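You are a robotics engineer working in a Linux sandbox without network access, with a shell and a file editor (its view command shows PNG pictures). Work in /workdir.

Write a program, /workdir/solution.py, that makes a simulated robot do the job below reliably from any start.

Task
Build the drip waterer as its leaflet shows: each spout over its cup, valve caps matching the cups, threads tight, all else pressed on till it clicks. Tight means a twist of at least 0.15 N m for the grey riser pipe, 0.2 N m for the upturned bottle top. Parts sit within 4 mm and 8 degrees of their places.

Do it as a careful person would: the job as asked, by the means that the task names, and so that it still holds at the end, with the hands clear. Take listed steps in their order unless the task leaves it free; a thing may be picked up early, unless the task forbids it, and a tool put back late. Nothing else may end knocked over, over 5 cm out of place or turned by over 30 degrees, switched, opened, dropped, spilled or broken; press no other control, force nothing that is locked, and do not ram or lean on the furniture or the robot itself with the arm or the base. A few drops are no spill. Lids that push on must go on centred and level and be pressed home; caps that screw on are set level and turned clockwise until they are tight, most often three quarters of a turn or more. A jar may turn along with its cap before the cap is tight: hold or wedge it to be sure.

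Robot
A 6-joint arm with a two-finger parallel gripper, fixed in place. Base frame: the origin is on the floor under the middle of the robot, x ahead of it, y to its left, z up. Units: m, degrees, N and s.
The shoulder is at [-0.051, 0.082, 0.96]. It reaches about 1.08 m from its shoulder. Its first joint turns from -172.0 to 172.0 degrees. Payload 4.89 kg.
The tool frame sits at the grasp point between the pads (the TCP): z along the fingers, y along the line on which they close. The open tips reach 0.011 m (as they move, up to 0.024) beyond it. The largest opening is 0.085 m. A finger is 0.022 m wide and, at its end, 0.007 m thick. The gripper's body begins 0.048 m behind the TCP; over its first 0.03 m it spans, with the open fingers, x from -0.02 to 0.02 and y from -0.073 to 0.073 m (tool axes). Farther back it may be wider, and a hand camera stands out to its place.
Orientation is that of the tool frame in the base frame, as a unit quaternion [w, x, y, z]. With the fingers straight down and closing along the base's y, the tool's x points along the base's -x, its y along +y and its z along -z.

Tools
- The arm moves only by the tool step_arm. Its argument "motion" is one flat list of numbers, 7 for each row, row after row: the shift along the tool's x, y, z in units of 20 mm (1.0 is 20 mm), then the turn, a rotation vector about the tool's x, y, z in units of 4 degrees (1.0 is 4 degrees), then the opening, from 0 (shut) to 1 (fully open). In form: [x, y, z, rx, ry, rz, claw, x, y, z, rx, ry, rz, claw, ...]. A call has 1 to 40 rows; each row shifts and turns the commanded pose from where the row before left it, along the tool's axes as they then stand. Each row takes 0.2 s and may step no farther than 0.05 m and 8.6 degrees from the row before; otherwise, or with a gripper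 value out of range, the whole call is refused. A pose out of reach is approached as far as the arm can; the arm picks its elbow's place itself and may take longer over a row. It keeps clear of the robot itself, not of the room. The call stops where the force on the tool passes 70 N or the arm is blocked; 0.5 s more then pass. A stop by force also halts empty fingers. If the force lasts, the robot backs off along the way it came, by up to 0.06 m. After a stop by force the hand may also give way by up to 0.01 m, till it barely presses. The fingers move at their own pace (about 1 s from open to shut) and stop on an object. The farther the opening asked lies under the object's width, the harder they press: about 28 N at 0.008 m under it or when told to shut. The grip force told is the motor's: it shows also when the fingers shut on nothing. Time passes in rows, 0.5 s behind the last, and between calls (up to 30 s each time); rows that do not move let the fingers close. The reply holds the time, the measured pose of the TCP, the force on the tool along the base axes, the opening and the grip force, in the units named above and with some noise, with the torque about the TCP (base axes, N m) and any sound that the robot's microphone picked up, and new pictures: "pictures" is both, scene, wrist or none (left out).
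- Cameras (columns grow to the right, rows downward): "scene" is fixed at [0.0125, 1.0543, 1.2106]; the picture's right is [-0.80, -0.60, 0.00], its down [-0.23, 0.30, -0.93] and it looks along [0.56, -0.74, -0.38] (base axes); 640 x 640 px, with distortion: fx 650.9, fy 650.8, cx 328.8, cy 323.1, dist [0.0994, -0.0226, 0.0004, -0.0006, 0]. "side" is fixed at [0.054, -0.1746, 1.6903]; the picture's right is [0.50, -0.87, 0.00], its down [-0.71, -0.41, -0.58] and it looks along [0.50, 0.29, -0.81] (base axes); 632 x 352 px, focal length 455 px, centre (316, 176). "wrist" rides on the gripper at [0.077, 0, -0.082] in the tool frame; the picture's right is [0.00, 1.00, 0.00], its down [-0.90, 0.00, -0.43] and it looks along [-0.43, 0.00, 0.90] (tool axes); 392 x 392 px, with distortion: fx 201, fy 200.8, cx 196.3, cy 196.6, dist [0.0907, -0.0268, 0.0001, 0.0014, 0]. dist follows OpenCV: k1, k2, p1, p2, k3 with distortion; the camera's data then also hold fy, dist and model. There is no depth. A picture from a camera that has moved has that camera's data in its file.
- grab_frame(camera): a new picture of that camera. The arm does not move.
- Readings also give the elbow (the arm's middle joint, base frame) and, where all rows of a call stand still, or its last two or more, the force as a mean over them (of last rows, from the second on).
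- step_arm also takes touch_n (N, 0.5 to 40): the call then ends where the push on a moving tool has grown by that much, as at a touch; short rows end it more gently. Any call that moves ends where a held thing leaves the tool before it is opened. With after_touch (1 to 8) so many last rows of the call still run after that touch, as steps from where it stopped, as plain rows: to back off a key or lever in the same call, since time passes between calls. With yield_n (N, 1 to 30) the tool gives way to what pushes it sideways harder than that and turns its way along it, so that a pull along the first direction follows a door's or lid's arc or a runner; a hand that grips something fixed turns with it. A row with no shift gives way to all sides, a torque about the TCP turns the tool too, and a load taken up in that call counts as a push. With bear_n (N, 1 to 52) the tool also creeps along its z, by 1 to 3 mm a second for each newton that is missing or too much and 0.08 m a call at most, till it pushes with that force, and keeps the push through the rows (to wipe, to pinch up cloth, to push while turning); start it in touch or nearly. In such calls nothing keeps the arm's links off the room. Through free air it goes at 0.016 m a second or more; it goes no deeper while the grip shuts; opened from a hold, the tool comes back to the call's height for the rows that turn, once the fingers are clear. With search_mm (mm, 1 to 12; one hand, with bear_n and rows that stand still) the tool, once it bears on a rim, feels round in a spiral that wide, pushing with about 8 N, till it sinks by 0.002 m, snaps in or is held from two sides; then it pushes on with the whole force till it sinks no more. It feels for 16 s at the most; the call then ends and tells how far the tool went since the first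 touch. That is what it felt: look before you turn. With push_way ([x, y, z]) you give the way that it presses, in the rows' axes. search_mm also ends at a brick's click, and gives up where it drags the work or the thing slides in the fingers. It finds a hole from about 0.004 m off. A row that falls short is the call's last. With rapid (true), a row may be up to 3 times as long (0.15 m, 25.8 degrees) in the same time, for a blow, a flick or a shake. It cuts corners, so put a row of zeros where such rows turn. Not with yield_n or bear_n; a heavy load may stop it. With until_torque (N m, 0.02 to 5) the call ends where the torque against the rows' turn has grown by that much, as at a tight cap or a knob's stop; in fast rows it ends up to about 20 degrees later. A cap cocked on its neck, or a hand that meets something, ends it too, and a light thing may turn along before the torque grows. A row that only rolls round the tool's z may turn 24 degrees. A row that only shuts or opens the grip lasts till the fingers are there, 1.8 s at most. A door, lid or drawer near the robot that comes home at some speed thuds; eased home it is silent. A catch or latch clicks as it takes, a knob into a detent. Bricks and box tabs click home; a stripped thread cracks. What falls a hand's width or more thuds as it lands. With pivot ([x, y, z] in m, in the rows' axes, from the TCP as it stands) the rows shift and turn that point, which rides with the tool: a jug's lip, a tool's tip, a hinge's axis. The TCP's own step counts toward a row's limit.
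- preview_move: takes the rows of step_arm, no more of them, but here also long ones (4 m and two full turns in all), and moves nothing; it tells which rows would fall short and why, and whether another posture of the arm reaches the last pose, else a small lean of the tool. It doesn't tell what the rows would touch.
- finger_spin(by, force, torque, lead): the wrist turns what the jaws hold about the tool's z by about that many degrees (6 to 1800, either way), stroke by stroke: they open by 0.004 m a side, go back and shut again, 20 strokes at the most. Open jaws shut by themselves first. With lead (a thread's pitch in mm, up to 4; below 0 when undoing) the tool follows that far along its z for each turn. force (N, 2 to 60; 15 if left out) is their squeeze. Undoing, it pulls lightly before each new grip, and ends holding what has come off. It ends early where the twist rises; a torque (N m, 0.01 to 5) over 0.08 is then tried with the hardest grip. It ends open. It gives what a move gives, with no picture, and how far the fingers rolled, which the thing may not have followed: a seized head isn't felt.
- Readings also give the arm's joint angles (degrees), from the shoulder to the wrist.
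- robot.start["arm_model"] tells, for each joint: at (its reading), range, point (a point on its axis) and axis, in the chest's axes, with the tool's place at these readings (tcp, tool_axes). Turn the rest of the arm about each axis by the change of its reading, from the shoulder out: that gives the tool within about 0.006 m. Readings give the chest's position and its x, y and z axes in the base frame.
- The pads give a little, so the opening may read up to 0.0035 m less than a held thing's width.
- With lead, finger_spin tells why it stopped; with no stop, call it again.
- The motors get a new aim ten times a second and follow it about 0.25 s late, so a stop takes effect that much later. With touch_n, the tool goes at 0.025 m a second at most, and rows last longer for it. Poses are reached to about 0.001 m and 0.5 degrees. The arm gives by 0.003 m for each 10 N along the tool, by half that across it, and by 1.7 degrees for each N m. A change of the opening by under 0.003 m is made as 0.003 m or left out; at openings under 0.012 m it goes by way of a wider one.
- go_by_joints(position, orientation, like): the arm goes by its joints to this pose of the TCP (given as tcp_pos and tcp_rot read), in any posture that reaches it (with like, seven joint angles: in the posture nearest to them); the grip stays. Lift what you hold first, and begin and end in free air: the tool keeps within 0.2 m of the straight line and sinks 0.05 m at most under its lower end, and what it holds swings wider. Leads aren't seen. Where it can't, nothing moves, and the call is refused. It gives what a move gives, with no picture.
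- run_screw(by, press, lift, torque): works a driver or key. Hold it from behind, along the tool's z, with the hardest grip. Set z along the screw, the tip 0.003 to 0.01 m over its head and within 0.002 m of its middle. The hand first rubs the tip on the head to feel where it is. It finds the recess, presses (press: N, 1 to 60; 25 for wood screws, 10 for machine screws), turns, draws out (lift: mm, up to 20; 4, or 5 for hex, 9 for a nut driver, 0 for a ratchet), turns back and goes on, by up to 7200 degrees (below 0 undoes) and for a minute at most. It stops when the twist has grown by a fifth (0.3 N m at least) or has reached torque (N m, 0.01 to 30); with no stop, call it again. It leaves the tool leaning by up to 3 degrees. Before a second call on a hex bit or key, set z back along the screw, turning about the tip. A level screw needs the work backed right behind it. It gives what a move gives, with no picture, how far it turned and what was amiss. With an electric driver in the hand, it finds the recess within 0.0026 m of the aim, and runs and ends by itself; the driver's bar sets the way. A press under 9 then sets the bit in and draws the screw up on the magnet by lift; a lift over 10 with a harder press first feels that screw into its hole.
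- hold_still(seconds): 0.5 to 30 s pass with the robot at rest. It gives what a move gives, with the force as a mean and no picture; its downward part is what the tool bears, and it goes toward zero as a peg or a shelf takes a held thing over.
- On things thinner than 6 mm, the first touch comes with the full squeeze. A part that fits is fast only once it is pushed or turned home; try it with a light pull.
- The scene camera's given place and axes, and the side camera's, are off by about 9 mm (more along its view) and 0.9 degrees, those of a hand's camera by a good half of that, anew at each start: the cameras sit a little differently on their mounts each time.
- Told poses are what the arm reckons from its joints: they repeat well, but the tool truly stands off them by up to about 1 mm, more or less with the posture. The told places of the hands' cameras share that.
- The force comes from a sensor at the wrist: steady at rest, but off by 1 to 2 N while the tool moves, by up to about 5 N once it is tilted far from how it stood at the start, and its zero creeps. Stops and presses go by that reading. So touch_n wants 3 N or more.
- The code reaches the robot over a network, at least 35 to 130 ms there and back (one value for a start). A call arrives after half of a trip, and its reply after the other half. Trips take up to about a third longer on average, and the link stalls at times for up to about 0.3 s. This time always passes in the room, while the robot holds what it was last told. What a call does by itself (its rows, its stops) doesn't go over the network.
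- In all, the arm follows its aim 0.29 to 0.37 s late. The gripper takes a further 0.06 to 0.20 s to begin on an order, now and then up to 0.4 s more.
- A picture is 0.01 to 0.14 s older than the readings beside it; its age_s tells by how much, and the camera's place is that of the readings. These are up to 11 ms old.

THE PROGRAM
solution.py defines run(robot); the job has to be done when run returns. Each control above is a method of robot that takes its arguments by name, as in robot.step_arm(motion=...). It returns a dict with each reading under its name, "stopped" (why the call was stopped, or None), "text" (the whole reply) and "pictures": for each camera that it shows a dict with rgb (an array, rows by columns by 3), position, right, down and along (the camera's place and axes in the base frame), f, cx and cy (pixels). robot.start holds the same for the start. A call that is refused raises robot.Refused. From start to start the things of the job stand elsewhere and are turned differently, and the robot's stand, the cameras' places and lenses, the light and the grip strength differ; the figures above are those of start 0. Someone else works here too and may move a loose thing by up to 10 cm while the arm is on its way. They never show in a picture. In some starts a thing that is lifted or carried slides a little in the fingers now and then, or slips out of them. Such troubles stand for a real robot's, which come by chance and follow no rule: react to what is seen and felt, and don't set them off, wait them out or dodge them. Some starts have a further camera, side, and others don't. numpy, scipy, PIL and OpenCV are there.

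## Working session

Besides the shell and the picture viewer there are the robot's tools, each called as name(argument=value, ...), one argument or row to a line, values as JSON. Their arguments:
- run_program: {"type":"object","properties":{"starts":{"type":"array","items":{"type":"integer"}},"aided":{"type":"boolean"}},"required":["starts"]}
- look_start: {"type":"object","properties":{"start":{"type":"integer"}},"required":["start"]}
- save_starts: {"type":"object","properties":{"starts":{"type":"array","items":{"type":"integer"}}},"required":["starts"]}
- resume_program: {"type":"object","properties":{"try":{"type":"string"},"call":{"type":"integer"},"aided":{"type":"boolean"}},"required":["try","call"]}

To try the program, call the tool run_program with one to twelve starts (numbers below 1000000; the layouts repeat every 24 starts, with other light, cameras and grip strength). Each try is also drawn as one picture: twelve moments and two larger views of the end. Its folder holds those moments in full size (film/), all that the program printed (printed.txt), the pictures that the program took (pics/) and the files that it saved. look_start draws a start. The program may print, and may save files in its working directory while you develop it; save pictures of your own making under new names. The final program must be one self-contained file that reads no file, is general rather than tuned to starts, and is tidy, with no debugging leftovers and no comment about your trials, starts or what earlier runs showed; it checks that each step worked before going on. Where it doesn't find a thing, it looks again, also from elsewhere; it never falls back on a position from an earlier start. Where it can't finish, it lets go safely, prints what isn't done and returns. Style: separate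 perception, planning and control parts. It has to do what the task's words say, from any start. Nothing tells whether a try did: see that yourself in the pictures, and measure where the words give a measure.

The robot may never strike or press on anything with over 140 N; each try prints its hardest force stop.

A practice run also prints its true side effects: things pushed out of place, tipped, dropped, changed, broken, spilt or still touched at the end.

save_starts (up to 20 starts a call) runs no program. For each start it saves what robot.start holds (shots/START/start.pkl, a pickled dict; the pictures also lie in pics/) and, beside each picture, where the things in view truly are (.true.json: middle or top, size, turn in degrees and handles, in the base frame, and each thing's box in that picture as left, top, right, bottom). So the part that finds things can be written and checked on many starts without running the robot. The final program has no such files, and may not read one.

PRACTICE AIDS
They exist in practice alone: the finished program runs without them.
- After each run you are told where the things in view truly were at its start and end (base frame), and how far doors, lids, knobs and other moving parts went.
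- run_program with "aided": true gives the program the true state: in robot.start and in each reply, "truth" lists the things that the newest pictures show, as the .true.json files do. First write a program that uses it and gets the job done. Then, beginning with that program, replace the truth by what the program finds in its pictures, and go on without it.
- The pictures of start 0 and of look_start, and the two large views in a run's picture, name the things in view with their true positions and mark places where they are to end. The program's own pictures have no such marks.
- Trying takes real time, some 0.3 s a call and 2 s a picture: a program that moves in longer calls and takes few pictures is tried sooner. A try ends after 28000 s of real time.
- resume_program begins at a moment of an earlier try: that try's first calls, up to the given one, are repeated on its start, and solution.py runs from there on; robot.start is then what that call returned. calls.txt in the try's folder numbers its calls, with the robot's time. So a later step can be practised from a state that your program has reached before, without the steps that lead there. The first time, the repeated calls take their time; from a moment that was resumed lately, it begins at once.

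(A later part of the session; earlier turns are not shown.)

```bash
cd /workdir; cat src/f_plan.py
```

```text
# ======================================================================================
# Planning
# ======================================================================================

HOVER, BACK_OFF, LIFT, RELEASE = 0.04, 0.06, 0.03, 0.010
CARRY_HEIGHT, TRAVEL_HEIGHT = 0.018, 0.13
STROKE_STEP, MOST_TURNING = 8, 2200
YAWS = (0, 180, 90, -90, 45, -45, 135, -135)


def cheapest(options, *stages):
    """Yields (cost, option) by rising cost. Each stage adds to the cost, and is reckoned only when needed."""
    heap = sorted((cost, index, 0, option) for index, (cost, option) in enumerate(options))
    while heap:
        cost, index, stage, option = heapq.heappop(heap)
        if stage == len(stages):
            yield cost, option
        elif (cost := cost + stages[stage](option)) < np.inf:
            heapq.heappush(heap, (cost, index, stage + 1, option))


def line(a, b, step=0.025):
    distance, angle = gap(a, b)
    count = int(max(distance / step, angle / 7)) + 1
    return [blend(a, b, (i + 1) / count) for i in range(count)]


def swing(a, b, step=0.032):
    """A path round the robot's first joint that turns the tool as evenly moving joints would."""
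    qa, qb = joints_for(a), joints_for(b)
    if qa is None or qb is None:
        return None
    start, end = (np.array([heading(p), np.hypot(*p[:2]), p[2]]) for p in (a[:3, 3] - SHOULDER, b[:3, 3] - SHOULDER))

    def poses(count):
        path = []
        for share in np.arange(1, count + 1) / count:
            bearing, radius, z = start + share * (end - start)
            pose = arm_frames(qa + share * (qb - qa))[-1]
            pose[:3, 3] = SHOULDER + apply(turn(Z, bearing), [radius, 0, z])
            path.append(pose)
        return path

    rough = [a, *poses(8)]
    largest = np.max([gap(p, q) for p, q in zip(rough, rough[1:])], axis=0)
    return poses(int(8 * max(largest / [step, 230 * step])) + 1)


class Space:
    """Tells how far the robot, with what it carries, keeps from the obstacles."""

    def __init__(self, obstacles, opening, part=None, hold=None):
        self.obstacles, self.spheres, self.loaded = obstacles, hand_spheres(round(opening * 1000)), part is not None
        if self.loaded:
            self.spheres = np.r_[self.spheres, np.c_[apply(hold, part.kind.spheres[:, :3]), part.kind.spheres[:, 3]]]

    def hand_gaps(self, tool):
        near = self.obstacles.near(apply(tool, -0.05 * Z), 0.22)
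        return (near.distances(apply(tool, self.spheres[:, :3])) - self.spheres[:, 3]).min(axis=1)

    def gaps(self, tool):
        """The gaps to the obstacles near the hand and the arm's least gap; negative if out of reach."""
        q = joints_for(tool)
        if q is None:
            return np.array([-1.0])
        arm = arm_spheres(q)
        return np.r_[self.hand_gaps(tool), (self.obstacles.distance(arm[:, :3]) - arm[:, 3]).min() - 0.005]

    def crowding(self, *tools):
        """A cost that grows as the gaps shrink, and is infinite where the robot does not fit."""
        cost = 0.0
        for tool in tools:
            gaps = self.gaps(tool)
            if gaps.min() < 0.0015:
                return np.inf
            cost += (np.maximum(1 - gaps / 0.014, 0) ** 2).sum()
        return cost

    def is_clear(self, path, margin):
        return path is not None and all(self.gaps(tool).min() > margin for tool in path)

    def margin(self, tool):
        """The gap that a way from or to that pose has to keep."""
        return min(0.012, self.gaps(tool).min() - 0.002)

    def bridge(self, start, across, end):
        """The path from start to end by way of the poses across, or None if it is not clear."""
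        up, down, margins = line(start, across[0]), line(across[-1], end), (self.margin(start), self.margin(end))
        legs = (across, max(min(margins), 0.004)), (up, margins[0]), (down, margins[1])
        return [*up, *across, across[-1], *down] if all(self.is_clear(*leg) for leg in legs) else None

    def sagged(self, start, across, end, floor):
        """The poses across, let down as near to the floor and the obstacles as a gentle slope allows."""
        drops = []
        for tool in across:
            drop, most = 0.0, bottom(self.spheres, tool) - floor
            while drop < most and (room := self.hand_gaps(raised(tool, -drop)).min(initial=1) - CARRY_HEIGHT) > 0.002:
                drop += room
            drops.append(min(drop, most))
        for i, pose in ((0, start), (-1, end)):
            drops[i] = min(drops[i], across[i][2, 3] - pose[2, 3])
        index = np.arange(len(across))
        drops = (drops + 0.014 * np.maximum(np.abs(index - index[:, None]) - 1, 0)).min(axis=1)
        return [raised(tool, -drop) for tool, drop in zip(across, drops)]

    def routes(self, start, end, floor):
        """Clear paths that rise, swing above the floor and come down again, the lowest first. A load keeps low."""
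        if self.gaps(end).min() < 0:
            return
        if gap(start, end)[0] < 0.05 and self.is_clear(swing(start, end), min(self.margin(start), self.margin(end))):
            yield swing(start, end)
        detours = itertools.product((0, 0.03, 0.06, 0.1, 0.15, 0.21, 0.27, 0.33), (0, 0.06, 0.14, 0.25))
        for rise, pull in sorted(detours, key=lambda detour: detour[0] + detour[1] * (1 + self.loaded)):
            vias = []
            for pose in (start, end):
                out = (pose[:3, 3] - SHOULDER) * [1, 1, 0]
                inward = -unit(out) * np.clip(np.linalg.norm(out) - 0.5, -pull / 2, pull)
                vias.append(shift(*inward + max(floor + rise - bottom(self.spheres, pose), 0) * Z) @ pose)
            across = swing(*vias, 0.016 if self.loaded else 0.032)
            if across and (path := self.bridge(start, across := [vias[0], *across], end)):
                yield self.loaded and self.bridge(start, self.sagged(start, across, end, floor), end) or path


class Grasp:
    """A way to hold a part: the tool's pose in the part's frame, and the openings of the fingers.

    Either the fingertips go past that height on the part's axis by depth, or, to keep them off the table where the
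    part lies, only the corners of the pads bite past its axis by that much, and cover it evenly about that height.
    """

    def __init__(self, height, width, depth, play, bearing, lean, bite=None):
        self.key, self.bearing, self.lean = (height, depth, play, lean, bite), bearing, lean
        self.width, self.opening = width, min(width + 2 * play, MAX_OPENING)
        aside = 0.0
        if bite:
            sine, cosine = abs(np.sin(np.radians(lean))), np.cos(np.radians(lean))
            along_tip, along_side = min(bite * sine / abs(cosine), PAD_WIDTH * sine), bite * abs(cosine) / sine
            height += np.sign(cosine) * (along_tip - along_side - PAD_WIDTH * sine) / 2
            aside, depth = np.sign(lean) * (PAD_WIDTH / 2 * abs(cosine) - bite), 0.0
        self.tool = flat(0, 0, height, bearing) @ shift(aside) @ FLIP @ turn(Y, lean) @ shift(z=depth - tip_reach(width))

    def fits(self, kind):
        """Whether nothing but the pads comes near the part itself."""
        return all(Space(kind.solids, opening).hand_gaps(self.tool).min() > 0.0014
                   for opening in (self.width + 0.008, self.opening))


def is_handy(part, pose):
    """Whether the part, taken at that pose, is held exactly enough to go straight to its place."""
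    return pose[2, 2] > 0.98 or part.kind in (PIPE, BOTTLE, STRAINER)


def posture_cost(tool):
    """Upright hands with the wrist in mid range are the most exact."""
    q = joints_for(tool)
    return (angle_between(tool[:3, 2], -Z) / 45) ** 2 + 0.3 * (q[5] / 170) ** 2 + max(25 - q[2], 0) / 20


def holding_cost(tool):
    """A part sits best between fingers that close along a level line."""
    return posture_cost(tool) + 3 * abs(tool[2, 1])


class Planner:
    """Chooses viewpoints, grasps and places in the scene as it is known."""

    def __init__(self, scene, ignored=None):
        self.scene, self.ignored = scene, ignored

    def obstacles(self, *without):
        return Solids.join([self.scene.room, self.scene.solids(self.ignored, *without)])

    def viewpoints(self, thing, target, distance, yaw, pitch):
        """Tool poses from which the camera sees the target, those nearest to the wish first."""
        space, screen = Space(self.obstacles(), MAX_OPENING), self.obstacles(thing)
        sight = apply(turn(Y, -12), Z)
        wishes = itertools.product(range(-180, 180, 20), range(-45, 31, 15), (0, 0.04, 0.1))
        for turned, pitched, farther in sorted(wishes, key=lambda w: abs(w[0]) + abs(w[1] - pitch) * 1.5 + 400 * w[2]):
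            facing = turn(Z, heading(target - SHOULDER) + yaw + turned) @ FLIP @ turn(Y, pitched)
            tool = shift(*target - apply(facing, CAMERA_MOUNT[:3, 3] + (distance + farther) * sight)) @ facing
            eye = apply(tool, CAMERA_MOUNT[:3, 3])
            if space.gaps(tool).min() > 0.02 and not screen.hide(target[None] + 0.03 * unit(eye - target), eye)[0]:
                yield tool

    def grasps(self, part, pose):
        """The grasps of the part at that pose that the arm can reach from above, with their costs."""
        sides, leans = range(0, 360, 15), (0, 12, 24, 36, 50) if pose[2, 2] > 0 else (180, 145, 130)
        holds = [(0.2 * rank, grip, None) for rank, grip in enumerate(part.kind.grips)]
        if abs(pose[2, 2]) < 0.9:
            sides = heading(pose[2, :3]) + np.array([0, -8, 8, -16, 16, -24, 24])
            leans = (20, 35, 45, 55, 70, 90, 110, 125, 145, 160)
            slim = dict.fromkeys(grip[:2] for grip in part.kind.grips if grip[1] < 0.023)
            holds += [(0.2 * rank + cost, (*grip, 0), bite)
                      for rank, grip in enumerate(slim) for cost, bite in ((0.4, 0.007), (0.8, 0.0045))]
        for (cost, grip, bite), side, lean, sign, play in itertools.product(holds, sides, leans, (1, -1), (0.008, 0.004)):
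            grasp = Grasp(*grip, play, side + 90 * (1 - sign), sign * lean, bite)
            tool = pose @ grasp.tool
            if tool[2, 2] < -0.5 and (lean or sign > 0) and joints_for(tool) is not None:
                misses = sum(np.less(gap(tool, missed), (0.005, 10)).all() for missed in part.missed)
                yield cost + 0.8 * (play < 0.008) + 2 * misses + holding_cost(tool), grasp

    def settings(self, part, goal, hold, opening):
        """The tool poses that set the held part at its goal, with their costs, the best first."""
        obstacles = self.obstacles(part)
        hand, loaded = Space(obstacles, opening), Space(obstacles, opening, part, hold)
        tools = [goal @ turn(Z, spin) @ inverse(hold) for spin in (range(0, 360, 15) if part.kind.symmetric else [0])]
        return cheapest(((holding_cost(tool), tool) for tool in tools
                         if tool[2, 2] < -0.4 and joints_for(tool) is not None),
                        lambda tool: hand.crowding(tool, tool @ shift(z=-BACK_OFF)) + loaded.crowding(raised(tool, HOVER)))

    def picks(self, part, pose, *stages):
        """The grasps that can take the part from that pose, the best first; the stages add further costs."""
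        obstacles = self.obstacles(part)

        def approach(grasp):
            return Space(obstacles, grasp.opening).crowding(pose @ grasp.tool, pose @ grasp.tool @ shift(z=-BACK_OFF))

        def lift(grasp):
            if not grasp.fits(part.kind):
                return np.inf
            return Space(obstacles, grasp.width).crowding(pose @ grasp.tool, raised(pose @ grasp.tool, LIFT))

        return cheapest(self.grasps(part, pose), *stages[:-1], approach, lift, *stages[-1:])

    def transfers(self, part, pose, goal):
        """The grasps that can take the part from the pose to the goal, the best first."""
        costs = {}

        def least(grasp):
            return (grasp.lean / 45) ** 2 if goal[2, 2] > 0.9 else 0.0

        def setting(grasp):
            key = grasp.key if part.kind.symmetric else (grasp.key, grasp.bearing)
            if key not in costs:
                costs[key] = next(self.settings(part, goal, inverse(grasp.tool), grasp.width + RELEASE), [np.inf])[0]
            return costs[key] - least(grasp)

        return self.picks(part, pose, lambda grasp: least(grasp) if least(grasp) < 2.2 else np.inf, setting)

    def transfer_cost(self, part, pose, goal):
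        return next(self.transfers(part, pose, goal), [np.inf])[0]

    def effort(self, part, without=None):
        """The cost of moving the part to its goal or else to a stopover, if need be without some other part."""
        planner = Planner(self.scene, without)
        straight = planner.transfer_cost(part, part.pose, self.scene.goal(part)) if is_handy(part, part.pose) else np.inf
        return straight if straight < 5 else min(5 + next(planner.picks(part, part.pose), [10])[0], straight)

    def in_the_way(self, part):
        """The loose parts that should be moved first: those that could roll away, then one that crowds the hand."""
        places = [part.centre, self.scene.goal(part)[:3, 3]]
        near = [other for other in self.scene.parts if other.pose is not None and other is not part
                and not other.fixed and other.kind is not SPOUT and other.solids.distance(places).min() < 0.12]
        yield from [other for other in near
                    if self.scene.is_perched(other) and other.solids.distance([part.centre])[0] < 0.06]
        if near and (effort := self.effort(part)) > 4:
            eased, other = min(((self.effort(part, other), other) for other in near), key=first)
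            if eased < effort - 2:
                yield other

    def free_spots(self, part):
        """Points of the table that are far from other things and easy to reach, the best first."""
        scene = self.scene
        points = PlanView([], scene.low + 0.07, scene.high - 0.07, 0.02).grid.reshape(-1, 3) + scene.level * Z
        room = np.minimum(scene.solids(part).distance(points + 0.01 * Z), 0.13)
        costs = -room + 0.25 * np.abs(np.linalg.norm((points - SHOULDER)[:, :2], axis=1) - 0.6)
        costs += 0.03 * np.linalg.norm(points - scene.base.centre, axis=1)
        spots = []
        for index in np.argsort(costs):
            if room[index] > part.kind.radius + 0.012 and all(np.linalg.norm(points[index] - spot) > 0.08 for spot in spots):
                spots.append(points[index])
        return spots[:4]

    def resting_places(self, part):
        """Poses in which the part can be left on free spots of the table, last of them tilted as it now is."""
        kind = part.kind
        rests = [rest for rest, _, _ in kind.rests if rest[2, 3] < 0.005 or rest[2, 2] < 0.9]
        if abs(part.pose[2, 2]) < 0.9:
            centred = shift(*-part.centre[:2], -bottom(kind.spheres, part.pose)) @ part.pose
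            rests.append(turn(Z, -heading(centred[:3, 2])) @ centred)
        for spot, rest in itertools.product(self.free_spots(part), rests):
            for yaw in [0] if kind.symmetric and rest[2, 2] > 0.9 else YAWS:
                yield flat(*spot, heading(spot - SHOULDER) + yaw) @ rest

    def stopovers(self, part):
        """Poses, with their joints, at which a part that can't go straight to its goal can be taken anew.

        A spout can only stand on its stem, though turned any way. Failing all else, the part is laid down elsewhere.
        """
        goal = self.scene.goal(part)
        places = [(goal @ turn(Z, yaw), part.joint._replace(force=4)) for yaw in YAWS if part.kind is SPOUT]
        places += [(pose, ON_TABLE) for pose in self.resting_places(part)]
        handy = [place for place in places if is_handy(part, place[0])][:16]
        others = [place for place in places if not is_handy(part, place[0])][:32]
        for index, (pose, joint) in enumerate(handy + others) if next(self.picks(part, part.pose), None) else ():
            if self.transfer_cost(part, part.pose, pose) < np.inf:
                if index >= len(handy) or self.transfer_cost(part, pose, goal) < np.inf:
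                    yield pose, joint

    def spout_rank(self, spout, goal):
        """How early a loose spout should go: first one on the base, then the easy ones, last those fallen or lost."""
        if spout.pose is None or spout.failures > 2:
            return 40 + spout.failures
        if self.scene.base.solids.distance([spout.centre * [1, 1, 0] + self.scene.level * Z])[0] < 0.01:
            return np.linalg.norm(spout.pose[:3, 3] - goal[:3, 3]) - 1
        return min(self.transfer_cost(spout, spout.pose, goal), 20) if is_handy(spout, spout.pose) else 30

    def pressings(self, part):
        """Tool poses with the shut fingertips on the top of the part, the best first."""
        space = Space(self.obstacles(part), 0)
        tools = [part.pose @ Grasp(part.kind.top, 0, 0, 0, bearing, lean).tool
                 for bearing in range(0, 360, 15) for lean in (0, -10, 10)]
        return cheapest(((posture_cost(tool) + 20 * (1 + tool[2, 2]), tool) for tool in tools if joints_for(tool) is not None),
                        lambda tool: space.crowding(tool, raised(tool, 0.02)))

    def base_grips(self):
        """Grasps of the base by its last spout fitting, with the fingers closing along its length, the best first."""
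        base = self.scene.base
        grasps = [Grasp(0.036, 0.017, 0.008, 0.008, bearing, lean) for bearing in (90, -90) for lean in (0, -15, 15)]
        tools = [(base.pose @ shift(STATIONS[-1], SPOUT_ROW) @ grasp.tool, grasp) for grasp in grasps]
        return cheapest(((posture_cost(tool), (tool, grasp)) for tool, grasp in tools if joints_for(tool) is not None),
                        lambda option: Space(self.obstacles(base), option[1].opening).crowding(option[0]))

    def strokes(self, part):
        """The longest run of tool poses that turns the part clockwise about its own axis, and their opening."""
        width = part.kind.grips[0][1]
        best, opening = [], width + 0.018
        space = Space(self.obstacles(part), opening)
        upright = shift(*part.pose[:3, 3])
        for lean in (0, 15, -15, 30, -30, 45, -45):
            tools = [upright @ Grasp(part.kind.top - 0.025, width, 0.012, 0, -bearing, lean).tool
                     for bearing in range(0, 360, STROKE_STEP)]
            rolls = [joints_for(tool)[5] if space.gaps(tool).min() > 0.006 else None for tool in tools]
            run = []
            for i in list(range(len(tools))) * 2:
                joined = rolls[i] is not None and rolls[i - 1] is not None and abs(rolls[i] - rolls[i - 1]) < 90
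                run = run + [tools[i]] if joined else []
                best = max(best, run[:38], key=len)
            if len(best) * STROKE_STEP >= 100 - abs(lean):
                break
        return best, opening
```

```bash
cd /workdir; cat src/b_models.py src/e_scene.py
```

```text
# ======================================================================================
# Models of the parts. Each stands on its origin with z up, as it does in the finished waterer.
# ======================================================================================

class Kind:
    """The model of a thing.

    rests: the ways it may rest, as (pose on a level face, [(colour, height) to look for], step of yaws to try);
    those without colours are only reckoned with once it has fallen.
    grips: where the fingers may take it, as (height on its axis, width there, how far the tips go past it).
    symmetric: turning it about its own z changes nothing.
    sure: the quality of a fit from which on it is no chance likeness.
    """

    def __init__(self, shapes, rests=(), grips=(), symmetric=True, sure=0.4):
        self.shapes, self.grips, self.symmetric, self.sure = shapes, grips, symmetric, sure
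        self.solids = Solids.join(shape.solids for shape in shapes)
        self.spheres = self.solids.spheres() if grips else None
        ends = np.concatenate([apply(pose, [half, -half]) for pose, half in zip(self.solids.poses, self.solids.halves)])
        self.centre = (ends.min(axis=0) + ends.max(axis=0)) / 2
        self.radius = np.linalg.norm(ends - self.centre, axis=1).max()
        self.top = ends[:, 2].max()
        self.width = np.ptp(ends, axis=0)[:2].min()
        self.colours = {shape.colour: Solids.join(s.solids for s in shapes if s.colour == shape.colour)
                        for shape in shapes}
        self.rests = [(shift(*-apply(pose, self.centre)[:2]) @ pose, *search) for pose, *search in rests]


def resting(tilt, height, axis=Y):
    return shift(z=height) @ turn(axis, tilt)


def arc(centre, radii, angles):
    """Points of an ellipse in the x-z plane."""
    angles = np.radians(angles)
    return np.c_[centre[0] + radii[0] * np.cos(angles), 0 * angles, centre[1] + radii[1] * np.sin(angles)]


UPRIGHT = np.eye(4)
COLOUR_ORDER = ("red", "yellow", "blue", "white")
STATIONS = (-0.095, -0.020, 0.055, 0.130)
CUP_ROW, SPOUT_ROW, VALVE_ROW = -0.0417, 0.018, 0.056
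STUD_X, DRAIN_X = -0.165, 0.178
SLATE_TOP, SHOULDER_TOP, PIPE_LENGTH, BOTTLE_LENGTH = 0.018, 0.044, 0.110, 0.125
SILL_DEPTH, SILL_HEIGHTS = 0.046, np.array([0.175, 0.213])
RACK_TOP, PEG_LENGTH, RACK_PEGS = 0.012, 0.012, (-0.09, -0.03, 0.03, 0.09)


def fitting(x, y, body, stem, top):
    profile = [(body, SLATE_TOP), (body, SHOULDER_TOP), (stem, SHOULDER_TOP), (stem, top)]
    return Lathe("brass", profile, (x, y), trust=0.3)


BASE = Kind([Slab("slate", (-0.2, 0.2), (-0.0785, 0.0785), (0, 0.017), trust=0.15),
             Slab("tray", (-0.1317, 0.1667), (-0.0757, -0.0077), (0.017, 0.026),
                  [(x, CUP_ROW, 0.0214) for x in STATIONS]),
             Tube("copper", [(STUD_X, VALVE_ROW, 0.03), (DRAIN_X, VALVE_ROW, 0.03)], 0.006, trust=0.1),
             *(fitting(x, SPOUT_ROW, 0.0085, 0.003, 0.058) for x in STATIONS),
             *(fitting(x, VALVE_ROW, 0.010, 0.0026, 0.055) for x in STATIONS),
             fitting(STUD_X, VALVE_ROW, 0.016, 0.0073, 0.055), fitting(DRAIN_X, VALVE_ROW, 0.010, 0.005, 0.055)],
            [(UPRIGHT, [("tray", 0.025), ("slate", 0.016)], 4)], symmetric=False)
RACK = Kind([Slab("wood", (-0.040, 0.110), (-0.125, 0.125), (0, RACK_TOP)),
             *(Lathe("wood", [(0.003, RACK_TOP), (0.003, RACK_TOP + PEG_LENGTH)], (0, y), trust=0)
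               for y in RACK_PEGS)],
            [(UPRIGHT, [("wood", 0.011)], 6)], symmetric=False)
RACK_TURNED = flat(2 * RACK.centre[0], 0, 0, 180)
BLOCK = Kind([Slab("wood", (-0.030, 0.030), (-0.04, 0.04), (0, 0.030), [(0, 0, 0.0066)]),
              Slab("wood", (-0.115, -0.030), (-0.04, 0.04), (0, 0.012)),
              Lathe("wood", [(0.0106, 0.012), (0.0106, 0.0305)], (-0.078, 0))],
             [(UPRIGHT, [("wood", 0.011)], 6)], symmetric=False)
LEAFLET = Kind([Slab("paper", (0.002, 0.299), (-0.21, 0.21), (-0.004, 0), lean=60),
                *(Slab("paper", (x, 0.205), (-0.21, 0.21), (0, 1.6 * x), trust=0) for x in (0.004, 0.04, 0.08, 0.12))],
               [(UPRIGHT, [("paper", 0.002)], 6)], symmetric=False)


def pegs_of(rack):
    return [rack @ shift(0, y, RACK_TOP) for y in RACK_PEGS]


def cup(colour):
    body = [(0.0200, 0), (0.0234, 0.012), (0.0266, 0.024), (0.0270, 0.036), (0.0258, 0.0525)]
    return Kind([Lathe(colour, body), Lathe("plant", [(0.021, 0.0526), (0.020, 0.066), (0.010, 0.074)], trust=0),
                 Tube(colour, arc((0.028, 0.034), (0.014, 0.0125), np.linspace(-85, 85, 6)), 0.003)],
                [(UPRIGHT, [(colour, 0.02), ("plant", 0.062)], 360),
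                 *((resting(90, 0.027) @ turn(Z, roll), [], 0) for roll in (58, -58, 140, -140))],
                [(0.033, 0.054, 0.009), (0.004, 0.050, 0.009)], symmetric=False)


def cap(colour, radius, height):
    return Kind([Lathe(colour, [(radius, 0), (radius, height)])],
                [(UPRIGHT, [(colour, 0.012)], 360), (resting(90, radius), [], 0)],
                [(0.012, 2 * radius, 0.0085), *((level, 2 * radius, 0.004) for level in (0.012, 0.0065, 0.0145))],
                sure=0.55)


CAP_WALL = Lathe.spin(np.tile([[0.008, 0.004], [0.008, 0.016]], (8, 1)), np.arange(16) * np.pi / 8)
SPOUT = Kind([Lathe("black", [(0.0088, 0), (0.0088, 0.026)]),
              Tube("copper", [(0, 0, 0.026), *arc((0.030, 0.075), (0.030, 0.030), np.linspace(180, 0, 9))], 0.005),
              Lathe("black", [(0.004, 0.060), (0.0058, 0.066), (0.0058, 0.075)], (0.060, 0), trust=0.5)],
             [(resting(side, 0.008, X), [], 0) for side in (92, -92)],
             [(0.037, 0.010, 0.006), (0.05, 0.010, 0.012), (0.068, 0.010, 0.018), (0.016, 0.0176, 0.005)], symmetric=False)
PIPE = Kind([Lathe("grey", [(0.016, 0), (0.016, 0.030), (0.012, 0.030), (0.012, 0.0933), (0.014, 0.0933),
                            (0.014, 0.0974), (0.0106, 0.0974), (0.0106, PIPE_LENGTH)])],
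            [(UPRIGHT, [("grey", 0.015), ("grey", 0.085)], 360), (resting(92.7, 0.0175), [("grey", 0.016)], 10)],
            [(height, 0.024, depth) for height in (0.074, 0.056) for depth in (0.013, 0.008, 0.004)])
STRAINER = Kind([Lathe("steel", [(0.005, 0), (0.005, 0.025)], trust=0.5),
                 Lathe("orange", [(0.0075, 0.025), (0.0083, 0.027), (0.0083, 0.0365), (0.0075, 0.0392), (0.006, 0.041)])],
                [(UPRIGHT, [("orange", 0.033)], 360), (resting(83, 0.005), [("orange", 0.008)], 15)],
                [(0.033, 0.0166, 0.0035)])
BOTTLE = Kind([Lathe("green", [(0.015, 0), (0.015, 0.022), (0.0205, 0.034), (0.0255, 0.046), (0.0285, 0.058),
                               (0.0285, BOTTLE_LENGTH)])],
              [(resting(0, 0.012), [("green", 0.06), ("green", 0.12)], 360),
               (resting(90, 0.0285), [("green", 0.028)], 10)],
              [(height, 0.057, depth) for height in (0.085, 0.105, 0.070) for depth in (0.016, 0.008)])
LID = Kind([Lathe("green", [(0.025, 0), (0.025, 0.0055), (0.030, 0.0055), (0.030, 0.0105), (0.009, 0.014),
                            (0.009, 0.030)])],
           [(UPRIGHT, [("green", 0.009)], 360)], [(0.024, 0.018, depth) for depth in (0.008, 0.004)])


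# How a part joins the waterer. entry: the height over its seat at which it can first touch anything;
# play: the most by which it stands over its seat once it has slid on; capture: how far off it still slides on;
# rim: how far off it rests squarely on the rim; force: the push that slides it on; torque: a thread's least twist.
Joint = namedtuple("Joint", "fixing entry play capture rim force torque", defaults=[0.0])
ON_TABLE = Joint("rest", 0.006, 0.02, 0.002, 0.0, 4)


def leaflet_steps():
    """The parts in the leaflet's order, as (name, kind, place in the frame of the base, joint, part beneath)."""
    riser = flat(STUD_X, VALVE_ROW, SHOULDER_TOP)
    bottle = riser @ shift(z=0.098)
    in_well, on_stem = Joint("rest", 0.008, 0.003, 0.0015, 0.008, 8), Joint("press", 0.013, 0.0075, 0.0015, 0.006, 10)
    in_socket = Joint("push", 0.014, 0.008, 0.0012, 0.006, 10)
    stations = list(zip(COLOUR_ORDER, STATIONS))
    return [*((f"{colour} cup", cup(colour), flat(x, CUP_ROW, SLATE_TOP, -60), in_well) for colour, x in stations),
            *((f"{colour} valve cap", cap(colour, 0.0111, 0.021), flat(x, VALVE_ROW, SHOULDER_TOP), on_stem)
              for colour, x in stations),
            *((f"{colour} cup's spout", SPOUT, flat(x, SPOUT_ROW, SHOULDER_TOP, -90), in_socket)
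              for colour, x in stations),
            ("drain cap", cap("black", 0.010, 0.020), flat(DRAIN_X, VALVE_ROW, SHOULDER_TOP), on_stem),
            ("riser pipe", PIPE, riser, Joint("screw", 0.011, 0.0092, 0.001, 0.0125, 6, 0.15)),
            ("strainer", STRAINER, riser @ shift(z=0.085), Joint("rest", 0.025, 0.005, 0.0015, 0.009, 6), "riser pipe"),
            ("bottle top", BOTTLE, bottle, Joint("screw", 0.0285, 0.0111, 0.001, 0.0125, 6, 0.2), "strainer"),
            ("lid", LID, bottle @ shift(z=0.118), Joint("press", 0.007, 0.004, 0.0015, 0.006, 8), "bottle top")]


def turned_to_handle(kind, pose, views, others):
    """The cup's pose, turned to where its handle stands out from its body."""
    body, handle = Solids.join(shape.solids for shape in kind.shapes[:-1]).grown(0.001).moved(pose), kind.shapes[-1]
    poses = [pose @ turn(Z, yaw) for yaw in range(0, 360, 4)]
    points = np.concatenate([apply(turned, handle.points) for turned in poses])
    total, count = np.zeros((2, len(points)))
    for view in views:
        pixels = view.project(points)
        seen = view.camera.inside(pixels) & ~body.hide(points + 0.1 * unit(points - view.eye), view.eye)
        seen &= ~Solids.join([others, view.hand]).hide(points, view.eye)
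        total += seen * view.likeness(handle.colour, pixels)
        count += seen
    share = total.reshape(len(poses), -1).sum(axis=1) / (count.reshape(len(poses), -1).sum(axis=1) + 4)
    return poses[np.argmax(share - 0.4 * (np.roll(share, 3) + np.roll(share, -3)))]


def hole_down(kind, pose, views, others):
    """The cap's pose, turned over if its dark hole shows at the wrong end."""
    def darkness(end):
        total, count = 0.02, 0.1
        spots = apply(end, Lathe.spin(np.repeat([[0.0012, 0], [0.0078, 0]], 8, axis=0), np.arange(16) * np.pi / 4))
        for view in views:
            facing, pixels = -end[:3, 2] @ unit(view.eye - end[:3, 3]), view.project(spots)
            hidden = Solids.join([others, view.hand]).hide(spots + 0.003 * unit(view.eye - spots), view.eye)
            if facing > 0.2 and view.camera.inside(pixels).all() and not hidden.any():
                middle, ring = np.median(sample(view.image, pixels).mean(axis=1).reshape(2, 8), axis=1)
                total, count = total + facing * (1 - middle / (ring + 1)), count + facing
        return total / count

    DEBUG("ends", round(darkness(pose), 2), round(darkness(pose @ shift(z=kind.top) @ FLIP), 2))
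    return max(pose, pose @ shift(z=kind.top) @ FLIP, key=darkness)


class Scene:
    """What is known of the table and of the things on it."""

    def __init__(self):
        self.base, self.rack = Thing("base", BASE), Thing("spout rack", RACK)
        self.block, self.leaflet = Thing("block", BLOCK), Thing("leaflet", LEAFLET)
        self.parts = [Thing(*step) for step in leaflet_steps()]
        self.things = [self.base, self.leaflet, self.rack, self.block, *self.parts]
        self.level, self.low, self.high = 0.0, None, None

    @property
    def room(self):
        """The table, and the wall behind it with its window sill."""
        (x0, y0), (x1, y1), z = self.low, self.high, self.level
        return Solids.join([cuboid((x0, x1), (y0, y1), (z - 0.1, z)), cuboid((x1, x1 + 0.1), (-2, 2), (0, z + 0.2)),
                            cuboid((x1 + 0.02, x1 + 0.1), (-2, 2), (0, 2)),
                            cuboid((x1 - SILL_DEPTH, x1 + 0.1), (-2, 2), z + SILL_HEIGHTS)])

    @property
    def sill_gap(self):
        """How far the riser's place is in front of the window sill."""
        return self.high[0] - SILL_DEPTH - apply(self.base.pose, [STUD_X, VALVE_ROW, 0])[0]

    def solids(self, *without):
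        return Solids.join(thing.solids for thing in self.things if thing.pose is not None and thing not in without)

    def goal(self, part):
        return self.base.pose @ part.place

    def is_seated(self, part, pose):
        """Whether the part at that pose is on its seat, though it may not be home yet; one that is gets more slack."""
        off = inverse(self.goal(part)) @ pose
        turned = angle_between(off[:3, 2], Z) if part.kind.symmetric else gap(off, np.eye(4))[1]
        aside, askew = (0.0045, 8) if part.clicked or part.fixed else (0.003, 5)
        return np.hypot(*off[:2, 3]) < aside and -aside < off[2, 3] < part.joint.play + 0.001 and turned < askew

    def find_table(self, views, levels):
        """Takes the level at which the views agree best about the table, and the table's extent there."""
        plan = PlanView(views, (-0.1, -1.0), (1.3, 1.3), 0.01)

        def blur(z):
            share = plan.share("table", z)[sum(row[1].astype(int) for row in plan.sightings(z)) > 1]
            return (share @ (1 - share) + 1) / (share.sum() + 1)

        self.level = min(levels, key=blur)
        mask = cv2.morphologyEx(np.uint8(plan.share("table", self.level) > 0.5), cv2.MORPH_OPEN, np.ones((3, 3)))
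        count, labels, stats, _ = cv2.connectedComponentsWithStats(mask)
        if count > 1:
            cells = plan.grid[labels == 1 + stats[1:, cv2.CC_STAT_AREA].argmax()][:, :2]
            self.low, self.high = cells.min(axis=0) - 0.005, cells.max(axis=0) + 0.005
        return count > 1

    def plan_view(self, views, cell, around=SHOULDER, reach=9.0):
        """A plan view of the whole table, or of that reach round a point."""
        centre = np.clip(around[:2], self.low, self.high)
        return PlanView(views, np.maximum(centre - reach, self.low), np.minimum(centre + reach, self.high), cell)

    def views_of(self, thing, pose, views, count=5):
        """The nearest views that show the thing at that pose."""
        centre, others = apply(pose, thing.kind.centre[None]), self.solids(thing)

        def shows(view):
            return (view.camera.inside(view.project(centre))[0]
                    and not Solids.join([others, view.hand]).hide(centre + 0.02 * unit(view.eye - centre), view.eye)[0])

        return sorted(filter(shows, views), key=lambda view: np.linalg.norm(view.eye - centre))[:count]

    def roominess(self, thing, pose):
        """From 0 to 1, how free of other things a part would be. Upright parts other than caps may stand in things."""
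        is_cap = thing.name.endswith("cap")
        if thing.joint is None or not is_cap and pose[2, 2] > 0.9:
            return 1.0
        core = CAP_WALL if is_cap else thing.kind.spheres[:, :3]
        return (self.solids(thing).distance(apply(pose, core)) > 0).mean() ** 2

    def quality(self, thing, pose, views):
        """From 0 to 1, how well the views bear the pose out. A part must neither float nor be sunk in things."""
        kind, others = thing.kind, self.solids(thing)
        edges, colours, amount = agreement(kind, pose, views, others)
        quality = edges * np.sqrt(colours) * amount / (amount + 5)
        if thing.joint is None:
            return quality
        height, gaps = bottom(kind.spheres, pose) - self.level, others.distance(apply(pose, kind.spheres[:, :3]))
        resting = height > (-0.004 if kind.symmetric else -0.008) and min(height, *gaps - kind.spheres[:, 3]) < 0.008
        return quality * (1 if resting else 0.6) * self.roominess(thing, pose)

    def try_pose(self, thing, pose, views, freedom=SLIDING):
        """Fits the thing from that pose on; gives the fit's quality, the pose and the views used."""
        kind, others = thing.kind, self.solids(thing)
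        if not views:
            return 0.0, pose, views
        if kind is not SPOUT:
            reaches = (10, 8, 6, 4) if freedom is FREE or thing.joint is None else (6, 4)
            pose = fit(kind, pose, views, others, freedom, reaches, by_colour=True)
        pose = fit(kind, pose, views, others, freedom, (4, 3, 2, 1.5) if kind is SPOUT else (3, 2, 1.5))
        if thing.name.endswith("cup"):
            pose = fit(kind, turned_to_handle(kind, pose, views, others), views, others, freedom, (2, 1.5))
        return self.quality(thing, pose, views), pose, views

    def rests_near(self, part, pose):
        """The poses near that one in which the part would rest, each with the freedom that is left to it.

        A cap or the strainer gets all of its attitudes, for its stubby head looks much alike in them.
        """
        kind = part.kind
        head = kind.grips[0][0] * Z if kind is STRAINER else kind.centre
        for rest, _, _ in kind.rests[:2] if kind is not SPOUT else [(UPRIGHT, [], 0), kind.rests[0]]:
            up = pose[:3, :3] @ apply(turn(Z, heading(pose[2, :3]) - heading(rest[2, :3])), rest[2, :3])
            options = [turn(unit(np.cross(up, Z)), angle_between(up, Z)) @ pose] * (angle_between(up, Z) < 20)
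            if part.name.endswith("cap") or kind is STRAINER:
                options = [turn(Z, yaw) @ rest for yaw in range(0, 360 if kind is STRAINER else 180, 30)]
            for option in options if rest[2, 3] else options[:1]:
                option = shift(*apply(pose, head) - apply(option, head)) @ option
                drop = option[2, 3] - self.level - rest[2, 3]
                yield (raised(option, -drop), SLIDING) if abs(drop) < 0.004 else (option, LEVEL)

    def fit_freely(self, part, pose, views):
        """Like try_pose in any attitude. A slim spout is easily missed, so a doubtful fit is shaken and done anew."""
        row, random = self.try_pose(part, pose, views, FREE), np.random.default_rng(0)
        for _ in range(30):
            if part.kind is not SPOUT or not 0.15 < row[0] < 0.6:
                break
            centre = shift(*apply(row[1], part.kind.centre))
            shaken = centre @ twist(random.normal(0, np.repeat([0.003, 0.1], 3))) @ inverse(centre) @ row[1]
            row = max(row, self.try_pose(part, shaken, views, FREE), key=first)
        return row

    def refine(self, thing, pose, views, upset=False):
        """Like try_pose, for a part that may also lie propped up on something, or anyhow if it is upset."""
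        kind = thing.kind
        if thing.joint is None or not (upset or kind in (BOTTLE, PIPE, STRAINER)):
            return self.try_pose(thing, pose, views)
        free = self.fit_freely(thing, pose, views)
        starts = [start for near in [pose, free[1]][:1 + (apart(kind, pose, free[1]) > 0.003)]
                  for start in self.rests_near(thing, near)]
        row = max((self.try_pose(thing, start, views, freedom) for start, freedom in starts), key=first,
                  default=(0.0, pose, views))
        free = max(free, self.try_pose(thing, row[1], views, FREE), key=first)
        margin = 0.1 if free[1][2, 2] > 0.7 else 0.04
        if free[0] > row[0] + margin and (not starts or apart(kind, row[1], free[1]) > 0.003):
            row = free
        if thing.name.endswith("cap"):
            return row[0], hole_down(kind, row[1], views, self.solids(thing)), views
        return row

    def search(self, thing, plan, empty=(), tries=6, upset=False):
        """The best fit among the places where the colours suit the thing, but for those known to be empty."""
        taken, upset = Solids.join([self.solids(thing), *empty]), upset and thing.joint is not None
        best = 0.0, None, []
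        for method in (plan.candidates, plan.tumbled)[:1 + upset]:
            found = sorted(((score * self.roominess(thing, pose), pose)
                            for score, pose in method(thing.kind, self.level, taken, 3 * tries)), key=first, reverse=True)
            for score, pose in found[:tries]:
                if best[0] > thing.kind.sure + 0.1 and score < 0.75 * found[0][0]:
                    break
                best = max(best, self.refine(thing, pose, self.views_of(thing, pose, plan.views), upset), key=first)
        return best

    def is_perched(self, part):
        """Whether it is a round part that lies on another thing, from where it could roll away."""
        return (part.kind in (BOTTLE, PIPE) and part.pose is not None and abs(part.pose[2, 2]) < 0.5
                and part.centre[2] > self.level + part.kind.rests[1][0][2, 3] + 0.005)

    def is_on_rack(self, part):
        return part.kind is SPOUT and not part.fixed and part.pose is not None and self.rack.pose is not None \
            and any(apart(SPOUT, part.pose, along(peg[:3, 3], Z) @ turn(Z, heading(part.pose[:3, 0]))) < 0.008
                    for peg in pegs_of(self.rack.pose))

    def settle(self, thing, row, least=0.25):
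        """Takes a fit that is good enough as the thing's pose; the base and the rack take their parts along."""
        quality, pose = row[:2]
        if quality <= least:
            return False
        if thing is self.rack and thing.pose is not None:
            pose = min(pose, pose @ RACK_TURNED, key=lambda option: gap(option, thing.pose)[1])
        for part in self.parts:
            if thing is self.base and part.fixed or thing is self.rack and self.is_on_rack(part):
                part.pose = pose @ inverse(thing.pose) @ part.pose
        thing.quality, thing.pose = quality, pose
        return True

    def find_base(self, views):
        self.find_table(views, self.level + np.arange(-0.06, 0.061, 0.01))
        _, pose, near = self.search(self.base, self.plan_view(views, 0.006), tries=2)
        if pose is None:
            return False
        pose = fit(BASE, pose, near, Solids(), LEVEL, (10, 8, 6, 4, 3, 2, 1.5), calibrate=True)
        self.level = pose[2, 3]
        return self.settle(self.base, (self.quality(self.base, pose, near), pose))

    def calibrate(self, views):
        """Fits the base and the camera's mount together; the base also gives the table's true level."""
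        near = self.views_of(self.base, self.base.pose, views, 12)
        pose = fit(BASE, self.base.pose, near, self.solids(self.base), LEVEL, (6, 4, 4, 3, 2, 1.5, 1.5), calibrate=True)
        self.settle(self.base, (self.quality(self.base, pose, near), pose), 0)
        self.find_table(views, [pose[2, 3]])

    def find_things(self, views):
        """Finds the large things first, since they hide the small ones, and the block anew behind the bottle."""
        coarse, fine = self.plan_view(views, 0.006), self.plan_view(views, 0.003)
        loose = sorted((part for part in self.parts if part.kind is not SPOUT), key=lambda part: -part.kind.radius)
        for thing in (self.leaflet, self.rack, self.block, *loose):
            found = self.settle(thing, self.search(thing, coarse if thing.kind.radius > 0.05 else fine))
            if found and thing is self.rack:
                self.find_spouts(views)
        if self.block.pose is not None:
            starts = [self.block.pose @ turn(Z, yaw) for yaw in (0, -10, 10, -20, 20)]
            near = self.views_of(self.block, self.block.pose, views)
            self.settle(self.block, max((self.try_pose(self.block, pose, near) for pose in starts), key=first))
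        DEBUG("survey", [(t.name, round(t.quality, 2), ERR(t, t.pose)) for t in self.things])

    def find_spouts(self, views):
        """The spouts stand on the pegs of the rack, which looks much the same from either side without them."""
        spouts = [part for part in self.parts if part.kind is SPOUT]
        racks = [self.rack.pose, self.rack.pose @ RACK_TURNED]
        self.rack.pose = None
        rows = [[self.try_pose(spouts[0], peg, self.views_of(spouts[0], peg, views)) for peg in pegs_of(rack)]
                for rack in racks]
        side = np.argmax([sum(row[0] for row in pegs) for pegs in rows])
        self.rack.pose = racks[side]
        for spout, row in zip(spouts, rows[side]):
            self.settle(spout, row, 0.15)

    def checked(self, thing, view):
        """The thing's pose with the small correction that one view can give, or None if the view shows it gone."""
        others = self.solids(thing)
        freedom = SLIDING if thing.kind is BASE or thing.pose[2, 2] < 0.9 else SLIDING[:2]
        if agreement(thing.kind, thing.pose, [view], others)[2] < 15:
            return thing.pose
        pose = fit(thing.kind, thing.pose, [view], others, freedom, (4, 3, 2, 1.5))
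        before, after = self.quality(thing, thing.pose, [view]), self.quality(thing, pose, [view])
        moved = np.linalg.norm(apply(pose, thing.kind.centre) - thing.centre)
        DEBUG("checked", round(before, 2), round(after, 2), round(moved * 1000, 1))
        if moved < 0.0015 and after > max(before + (0 if thing.kind is BASE else 0.1), 0.25):
            return pose
        return thing.pose if before > max(after - 0.15, 0.2) or (after > 0.25 and moved < 0.003) else None
```

```bash
cd /workdir; awk '/===== red cup.s spout/{f=1} f' runs/028_start108/debug.txt | head -110 | cut -c1-170
```

```text
  549s #326 ===== red cup's spout
  565s #335 confirm red cup's spout 0.73 moved [ 0.     -0.0003  0.    ] ERR [ 0.7 -1.4 -0.4] tilt 0/1 yaw -0.1
  572s #337 grasp (0.037, 0.006, 0.008, 12, None) 165
  572s #338 checked 0.56 0.61 0.3
  572s #338 check red cup's spout [0. 0. 0.] ERR [ 0.7 -1.4 -0.4] tilt 0/1 yaw -0.1
  588s #346 checked 0.63 0.64 0.2
  588s #346 check base [ 0.  -0.2  0. ] ERR [ 0.4 -0.4 -0.4] tilt 0/0 yaw -0.5
  593s #348 lowered [ 0.2  0.3 19.5] [0.9, 0.1, 1.6]
  602s #351 lowered [ 1.3  0.6 12.4] [2.7, 1.9, 1.5]
  606s #354 lowered [-1.9 -0.4 19. ] [0.4, 0.6, 1.0]
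  610s #357 lowered [ 0.7 -0.3 19.2] [0.5, 0.7, 1.2]
  616s #360 lowered [ 1.2 -0.2 12.8] [2.8, -0.8, 1.9]
  620s #363 lowered [-1.2  0.6 19.2] [0.7, 0.3, 1.0]
  625s #366 lowered [-0.1  0.2 19.2] [0.6, 0.5, 1.0]
  630s #369 lowered [ 1.2 -0.8 13.3] [1.7, -0.9, 1.0]
  636s #372 lowered [ 0.7  0.2 14.5] [3.4, -0.9, 1.8]
  638s #376 checked 0.65 0.65 0.0
  638s #376 check base [0. 0. 0.] ERR [ 0.4 -0.2 -0.4] tilt 0/0 yaw -0.5
  644s #378 lowered [ 0.6 -0.2 15.3] [3.3, -1.0, 1.0]
  652s #381 lowered [ 0.1  0.7 14.5] [1.9, 0.7, 0.5]
  657s #384 lowered [ 0.5 -0.5 15.4] [3.5, -1.3, 1.6]
  662s #387 lowered [-1.1  0.5 19.1] [0.9, 0.0, 1.2]
  667s #390 lowered [ 1.4 -0.6 12.1] [2.3, -0.2, 0.8]
  672s #393 lowered [-1.2  0.4 19. ] [1.3, 0.1, 1.1]
  676s #396 lowered [ 0.1  0.4 19.3] [0.6, -0.5, 0.8]
  682s #399 lowered [ 1.8 -0.9 12.8] [3.3, -1.4, 1.7]
  687s #402 lowered [ 0.2 -0.  14.5] [3.5, -1.2, 1.9]
  691s #405 lowered [-1.6  0.8 18.9] [0.8, 0.2, 1.0]
  697s #408 lowered [ 1.5 -0.5  9.1] [3.2, -1.7, 1.8]
  702s #411 lowered [-0.6 -0.4 19.1] [0.8, -0.2, 1.7]
  706s #414 lowered [-0.2  0.3 19.1] [0.2, 0.2, 1.2]
  712s #417 lowered [ 1.4 -0.4 10.5] [3.5, -1.3, 1.4]
  718s #420 lowered [ 0.8 -0.4 11.2] [3.5, -1.2, 2.1]
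  721s #424 checked 0.63 0.63 0.2
  721s #424 check base [0. 0. 0.] ERR [ 0.4 -0.2 -0.4] tilt 0/0 yaw -0.5
  726s #426 lowered [-0.9 -0.1 19. ] [0.7, 0.6, 1.1]
  735s #429 lowered [ 1.2  0.7 12.2] [1.6, 0.7, 0.5]
  740s #432 lowered [-1.  -0.2 18.9] [0.9, -0.3, 0.6]
  744s #435 lowered [-0.1 -0.2 19.2] [0.9, -0.1, 0.6]
  750s #438 lowered [ 1.3 -0.1 11.5] [3.1, -1.0, 1.0]
  754s #441 lowered [-0.9  0.1 18.8] [1.1, -0.2, 0.7]
  759s #444 lowered [ 0.1 -0.2 19.1] [0.9, -0.4, 0.8]
  764s #447 lowered [ 1.3 -0.1 12.7] [2.9, -1.4, 1.5]
  770s #450 lowered [ 0.3  0.3 14. ] [3.2, -1.7, 1.5]
  774s #453 lowered [-0.7  0.2 18.9] [0.5, 0.0, 0.7]
  780s #456 lowered [ 1.1 -0.6  9.5] [2.1, -0.9, 1.2]
  784s #459 lowered [-1.2  0.  18.9] [1.4, -0.1, 0.9]
  788s #462 lowered [ 0.6 -0.1 19.1] [0.9, -0.5, 1.4]
  794s #465 lowered [ 0.9 -0.2 10.8] [3.8, -0.8, 1.6]
  800s #468 lowered [ 0.8 -0.1 10.9] [3.6, -1.8, 1.3]
red cup's spout: it does not slide onto its seat
  810s #473 ===== red cup's spout
  835s #482 confirm red cup's spout 0.18 moved [ 0.0095  0.0096 -0.009 ] ERR [33.2  0.2 70. ] tilt 0/100 yaw -132.1
  835s #482 searched for red cup's spout 0.44 [[0.203, 0.621, -0.757], [0.669, 0.328, 0.836]]
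  856s #491 confirm red cup's spout 0.41 moved [ 0.0071 -0.0092  0.0029] ERR [ 20.3 -10.   29.8] tilt 136/100 yaw -19.3
  856s #491 stopover red cup's spout [[0.658, -0.239, -0.714], [0.61, -0.185, 0.824]]
  889s #493 grasp (0.016, 0.005, 0.008, -145, None) 28.06501220140629
  889s #494 checked 0.34 0.38 0.2
  889s #494 check red cup's spout [0. 0. 0.] ERR [ 20.3 -10.   29.8] tilt 136/100 yaw -19.3
red cup's spout: the fingers did not get hold of it
  898s #498 ===== red cup's spout
  913s #507 confirm red cup's spout 0.41 moved [-0.0005 -0.005  -0.0014] ERR [ 21.1 -11.5  30.1] tilt 132/100 yaw -18.2
  949s #534 elsewhere red cup's spout 0.33 ERR [150.4 243.8  -3.2] tilt 56/100 yaw 115.4
  976s #543 confirm red cup's spout 0.12 moved [ 0.0036  0.0009 -0.0081] ERR [152.9 244.1 -11. ] tilt 56/100 yaw 117.2
  976s #543 stopover red cup's spout [[0.704, -0.255, -0.663], [0.607, -0.184, 0.821]]
  1010s #545 grasp (0.016, 0.005, 0.008, -125, None) 28.28758492200126
  1010s #546 checked 0.37 0.41 1.0
  1010s #546 check red cup's spout [0. 0. 0.] ERR [ 21.1 -11.5  30.1] tilt 132/100 yaw -18.2
red cup's spout: the fingers did not get hold of it
  1019s #550 ===== red cup's spout
  1036s #559 confirm red cup's spout 0.73 moved [-0.0003 -0.0003  0.    ] ERR [ 0.2 -1.3 -0.4] tilt 0/1 yaw 0.4
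  1042s #561 grasp (0.037, 0.006, 0.008, 12, None) 165
  1042s #562 checked 0.48 0.54 0.2
  1042s #562 check red cup's spout [0. 0. 0.] ERR [ 0.2 -1.3 -0.4] tilt 0/1 yaw 0.4
  1058s #570 checked 0.64 0.65 0.2
  1058s #570 check base [0.1 0.  0. ] ERR [ 0.5 -0.2 -0.4] tilt 0/0 yaw -0.5
  1067s #572 lowered [-0.3  0.2  1.5] [-0.3, 0.4, 2.2]
  1067s #573 TEXT heard: snap
  1070s #573 pushed 22 [0.7272 0.334  0.819 ] ['snap']
  1073s #576 checked 0.63 0.6 0.4
  1073s #576 check red cup's spout [0. 0. 0.] ERR [ 0.7 -0.8 -1.4] tilt 0/0 yaw 0.5
  1073s #576 ===== yellow cup's spout
  1088s #585 confirm yellow cup's spout 0.68 moved [-0.0001 -0.0002  0.    ] ERR [ 0.3 -1.4 -0.4] tilt 0/1 yaw 0.2
  1094s #587 grasp (0.037, 0.006, 0.008, 12, None) 165
  1094s #588 checked 0.56 0.61 0.4
  1094s #588 check yellow cup's spout [0. 0. 0.] ERR [ 0.3 -1.4 -0.4] tilt 0/1 yaw 0.2
  1110s #596 checked 0.65 0.65 0.0
  1110s #596 check base [0. 0. 0.] ERR [ 0.4 -0.2 -0.4] tilt 0/0 yaw -0.5
  1114s #598 lowered [-0.3  0.4 21.5] [-0.3, -0.2, 1.9]
  1121s #601 lowered [ 0.2 -0.2 24.5] [0.9, 0.3, 1.9]
  1129s #604 lowered [-0.5  0.2  3.5] [1.4, 0.0, 1.6]
  1131s #605 pushed 22 [0.7221 0.2595 0.8323] []
  1131s #606 TEXT heard: snap
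  1135s #606 pushed 40 [0.7264 0.258  0.8278] ['snap']
  1139s #609 checked 0.37 0.42 0.5
  1139s #609 check yellow cup's spout [0. 0. 0.] ERR [ 0.1  1.4 -1.4] tilt 0/0 yaw -3.5
  1139s #609 ===== blue cup's spout
  1151s #618 confirm blue cup's spout 0.63 moved [ 0.0001 -0.0003  0.    ] ERR [ 0.4 -1.  -0.4] tilt 0/1 yaw -0.3
  1156s #620 grasp (0.037, 0.006, 0.008, -36, None) 255
  1156s #621 checked 0.59 0.59 0.1
  1156s #621 check blue cup's spout [0. 0. 0.] ERR [ 0.4 -1.  -0.4] tilt 0/1 yaw -0.3
  1172s #629 checked 0.56 0.56 0.0
  1172s #629 check base [0. 0. 0.] ERR [ 0.4 -0.2 -0.4] tilt 0/0 yaw -0.5
  1177s #631 lowered [ 0.3  0.3 16.5] [1.5, -0.6, 0.5]
  1184s #634 lowered [ 0.1 -0.9 16.4] [1.8, 0.6, 0.9]
  1190s #637 lowered [-0.3 -0.2 14.2] [1.4, -0.2, 1.3]
  1195s #640 lowered [ 0.1  0.1 13.9] [1.7, -0.3, 0.9]
  1200s #643 lowered [ 0.1  0.  14.4] [1.2, 0.1, 0.7]
  1205s #646 lowered [-0.1 -0.5 13.9] [1.4, 0.0, 0.9]
  1211s #649 lowered [ 0.2  0.2 14.2] [1.6, -0.1, 1.2]
```

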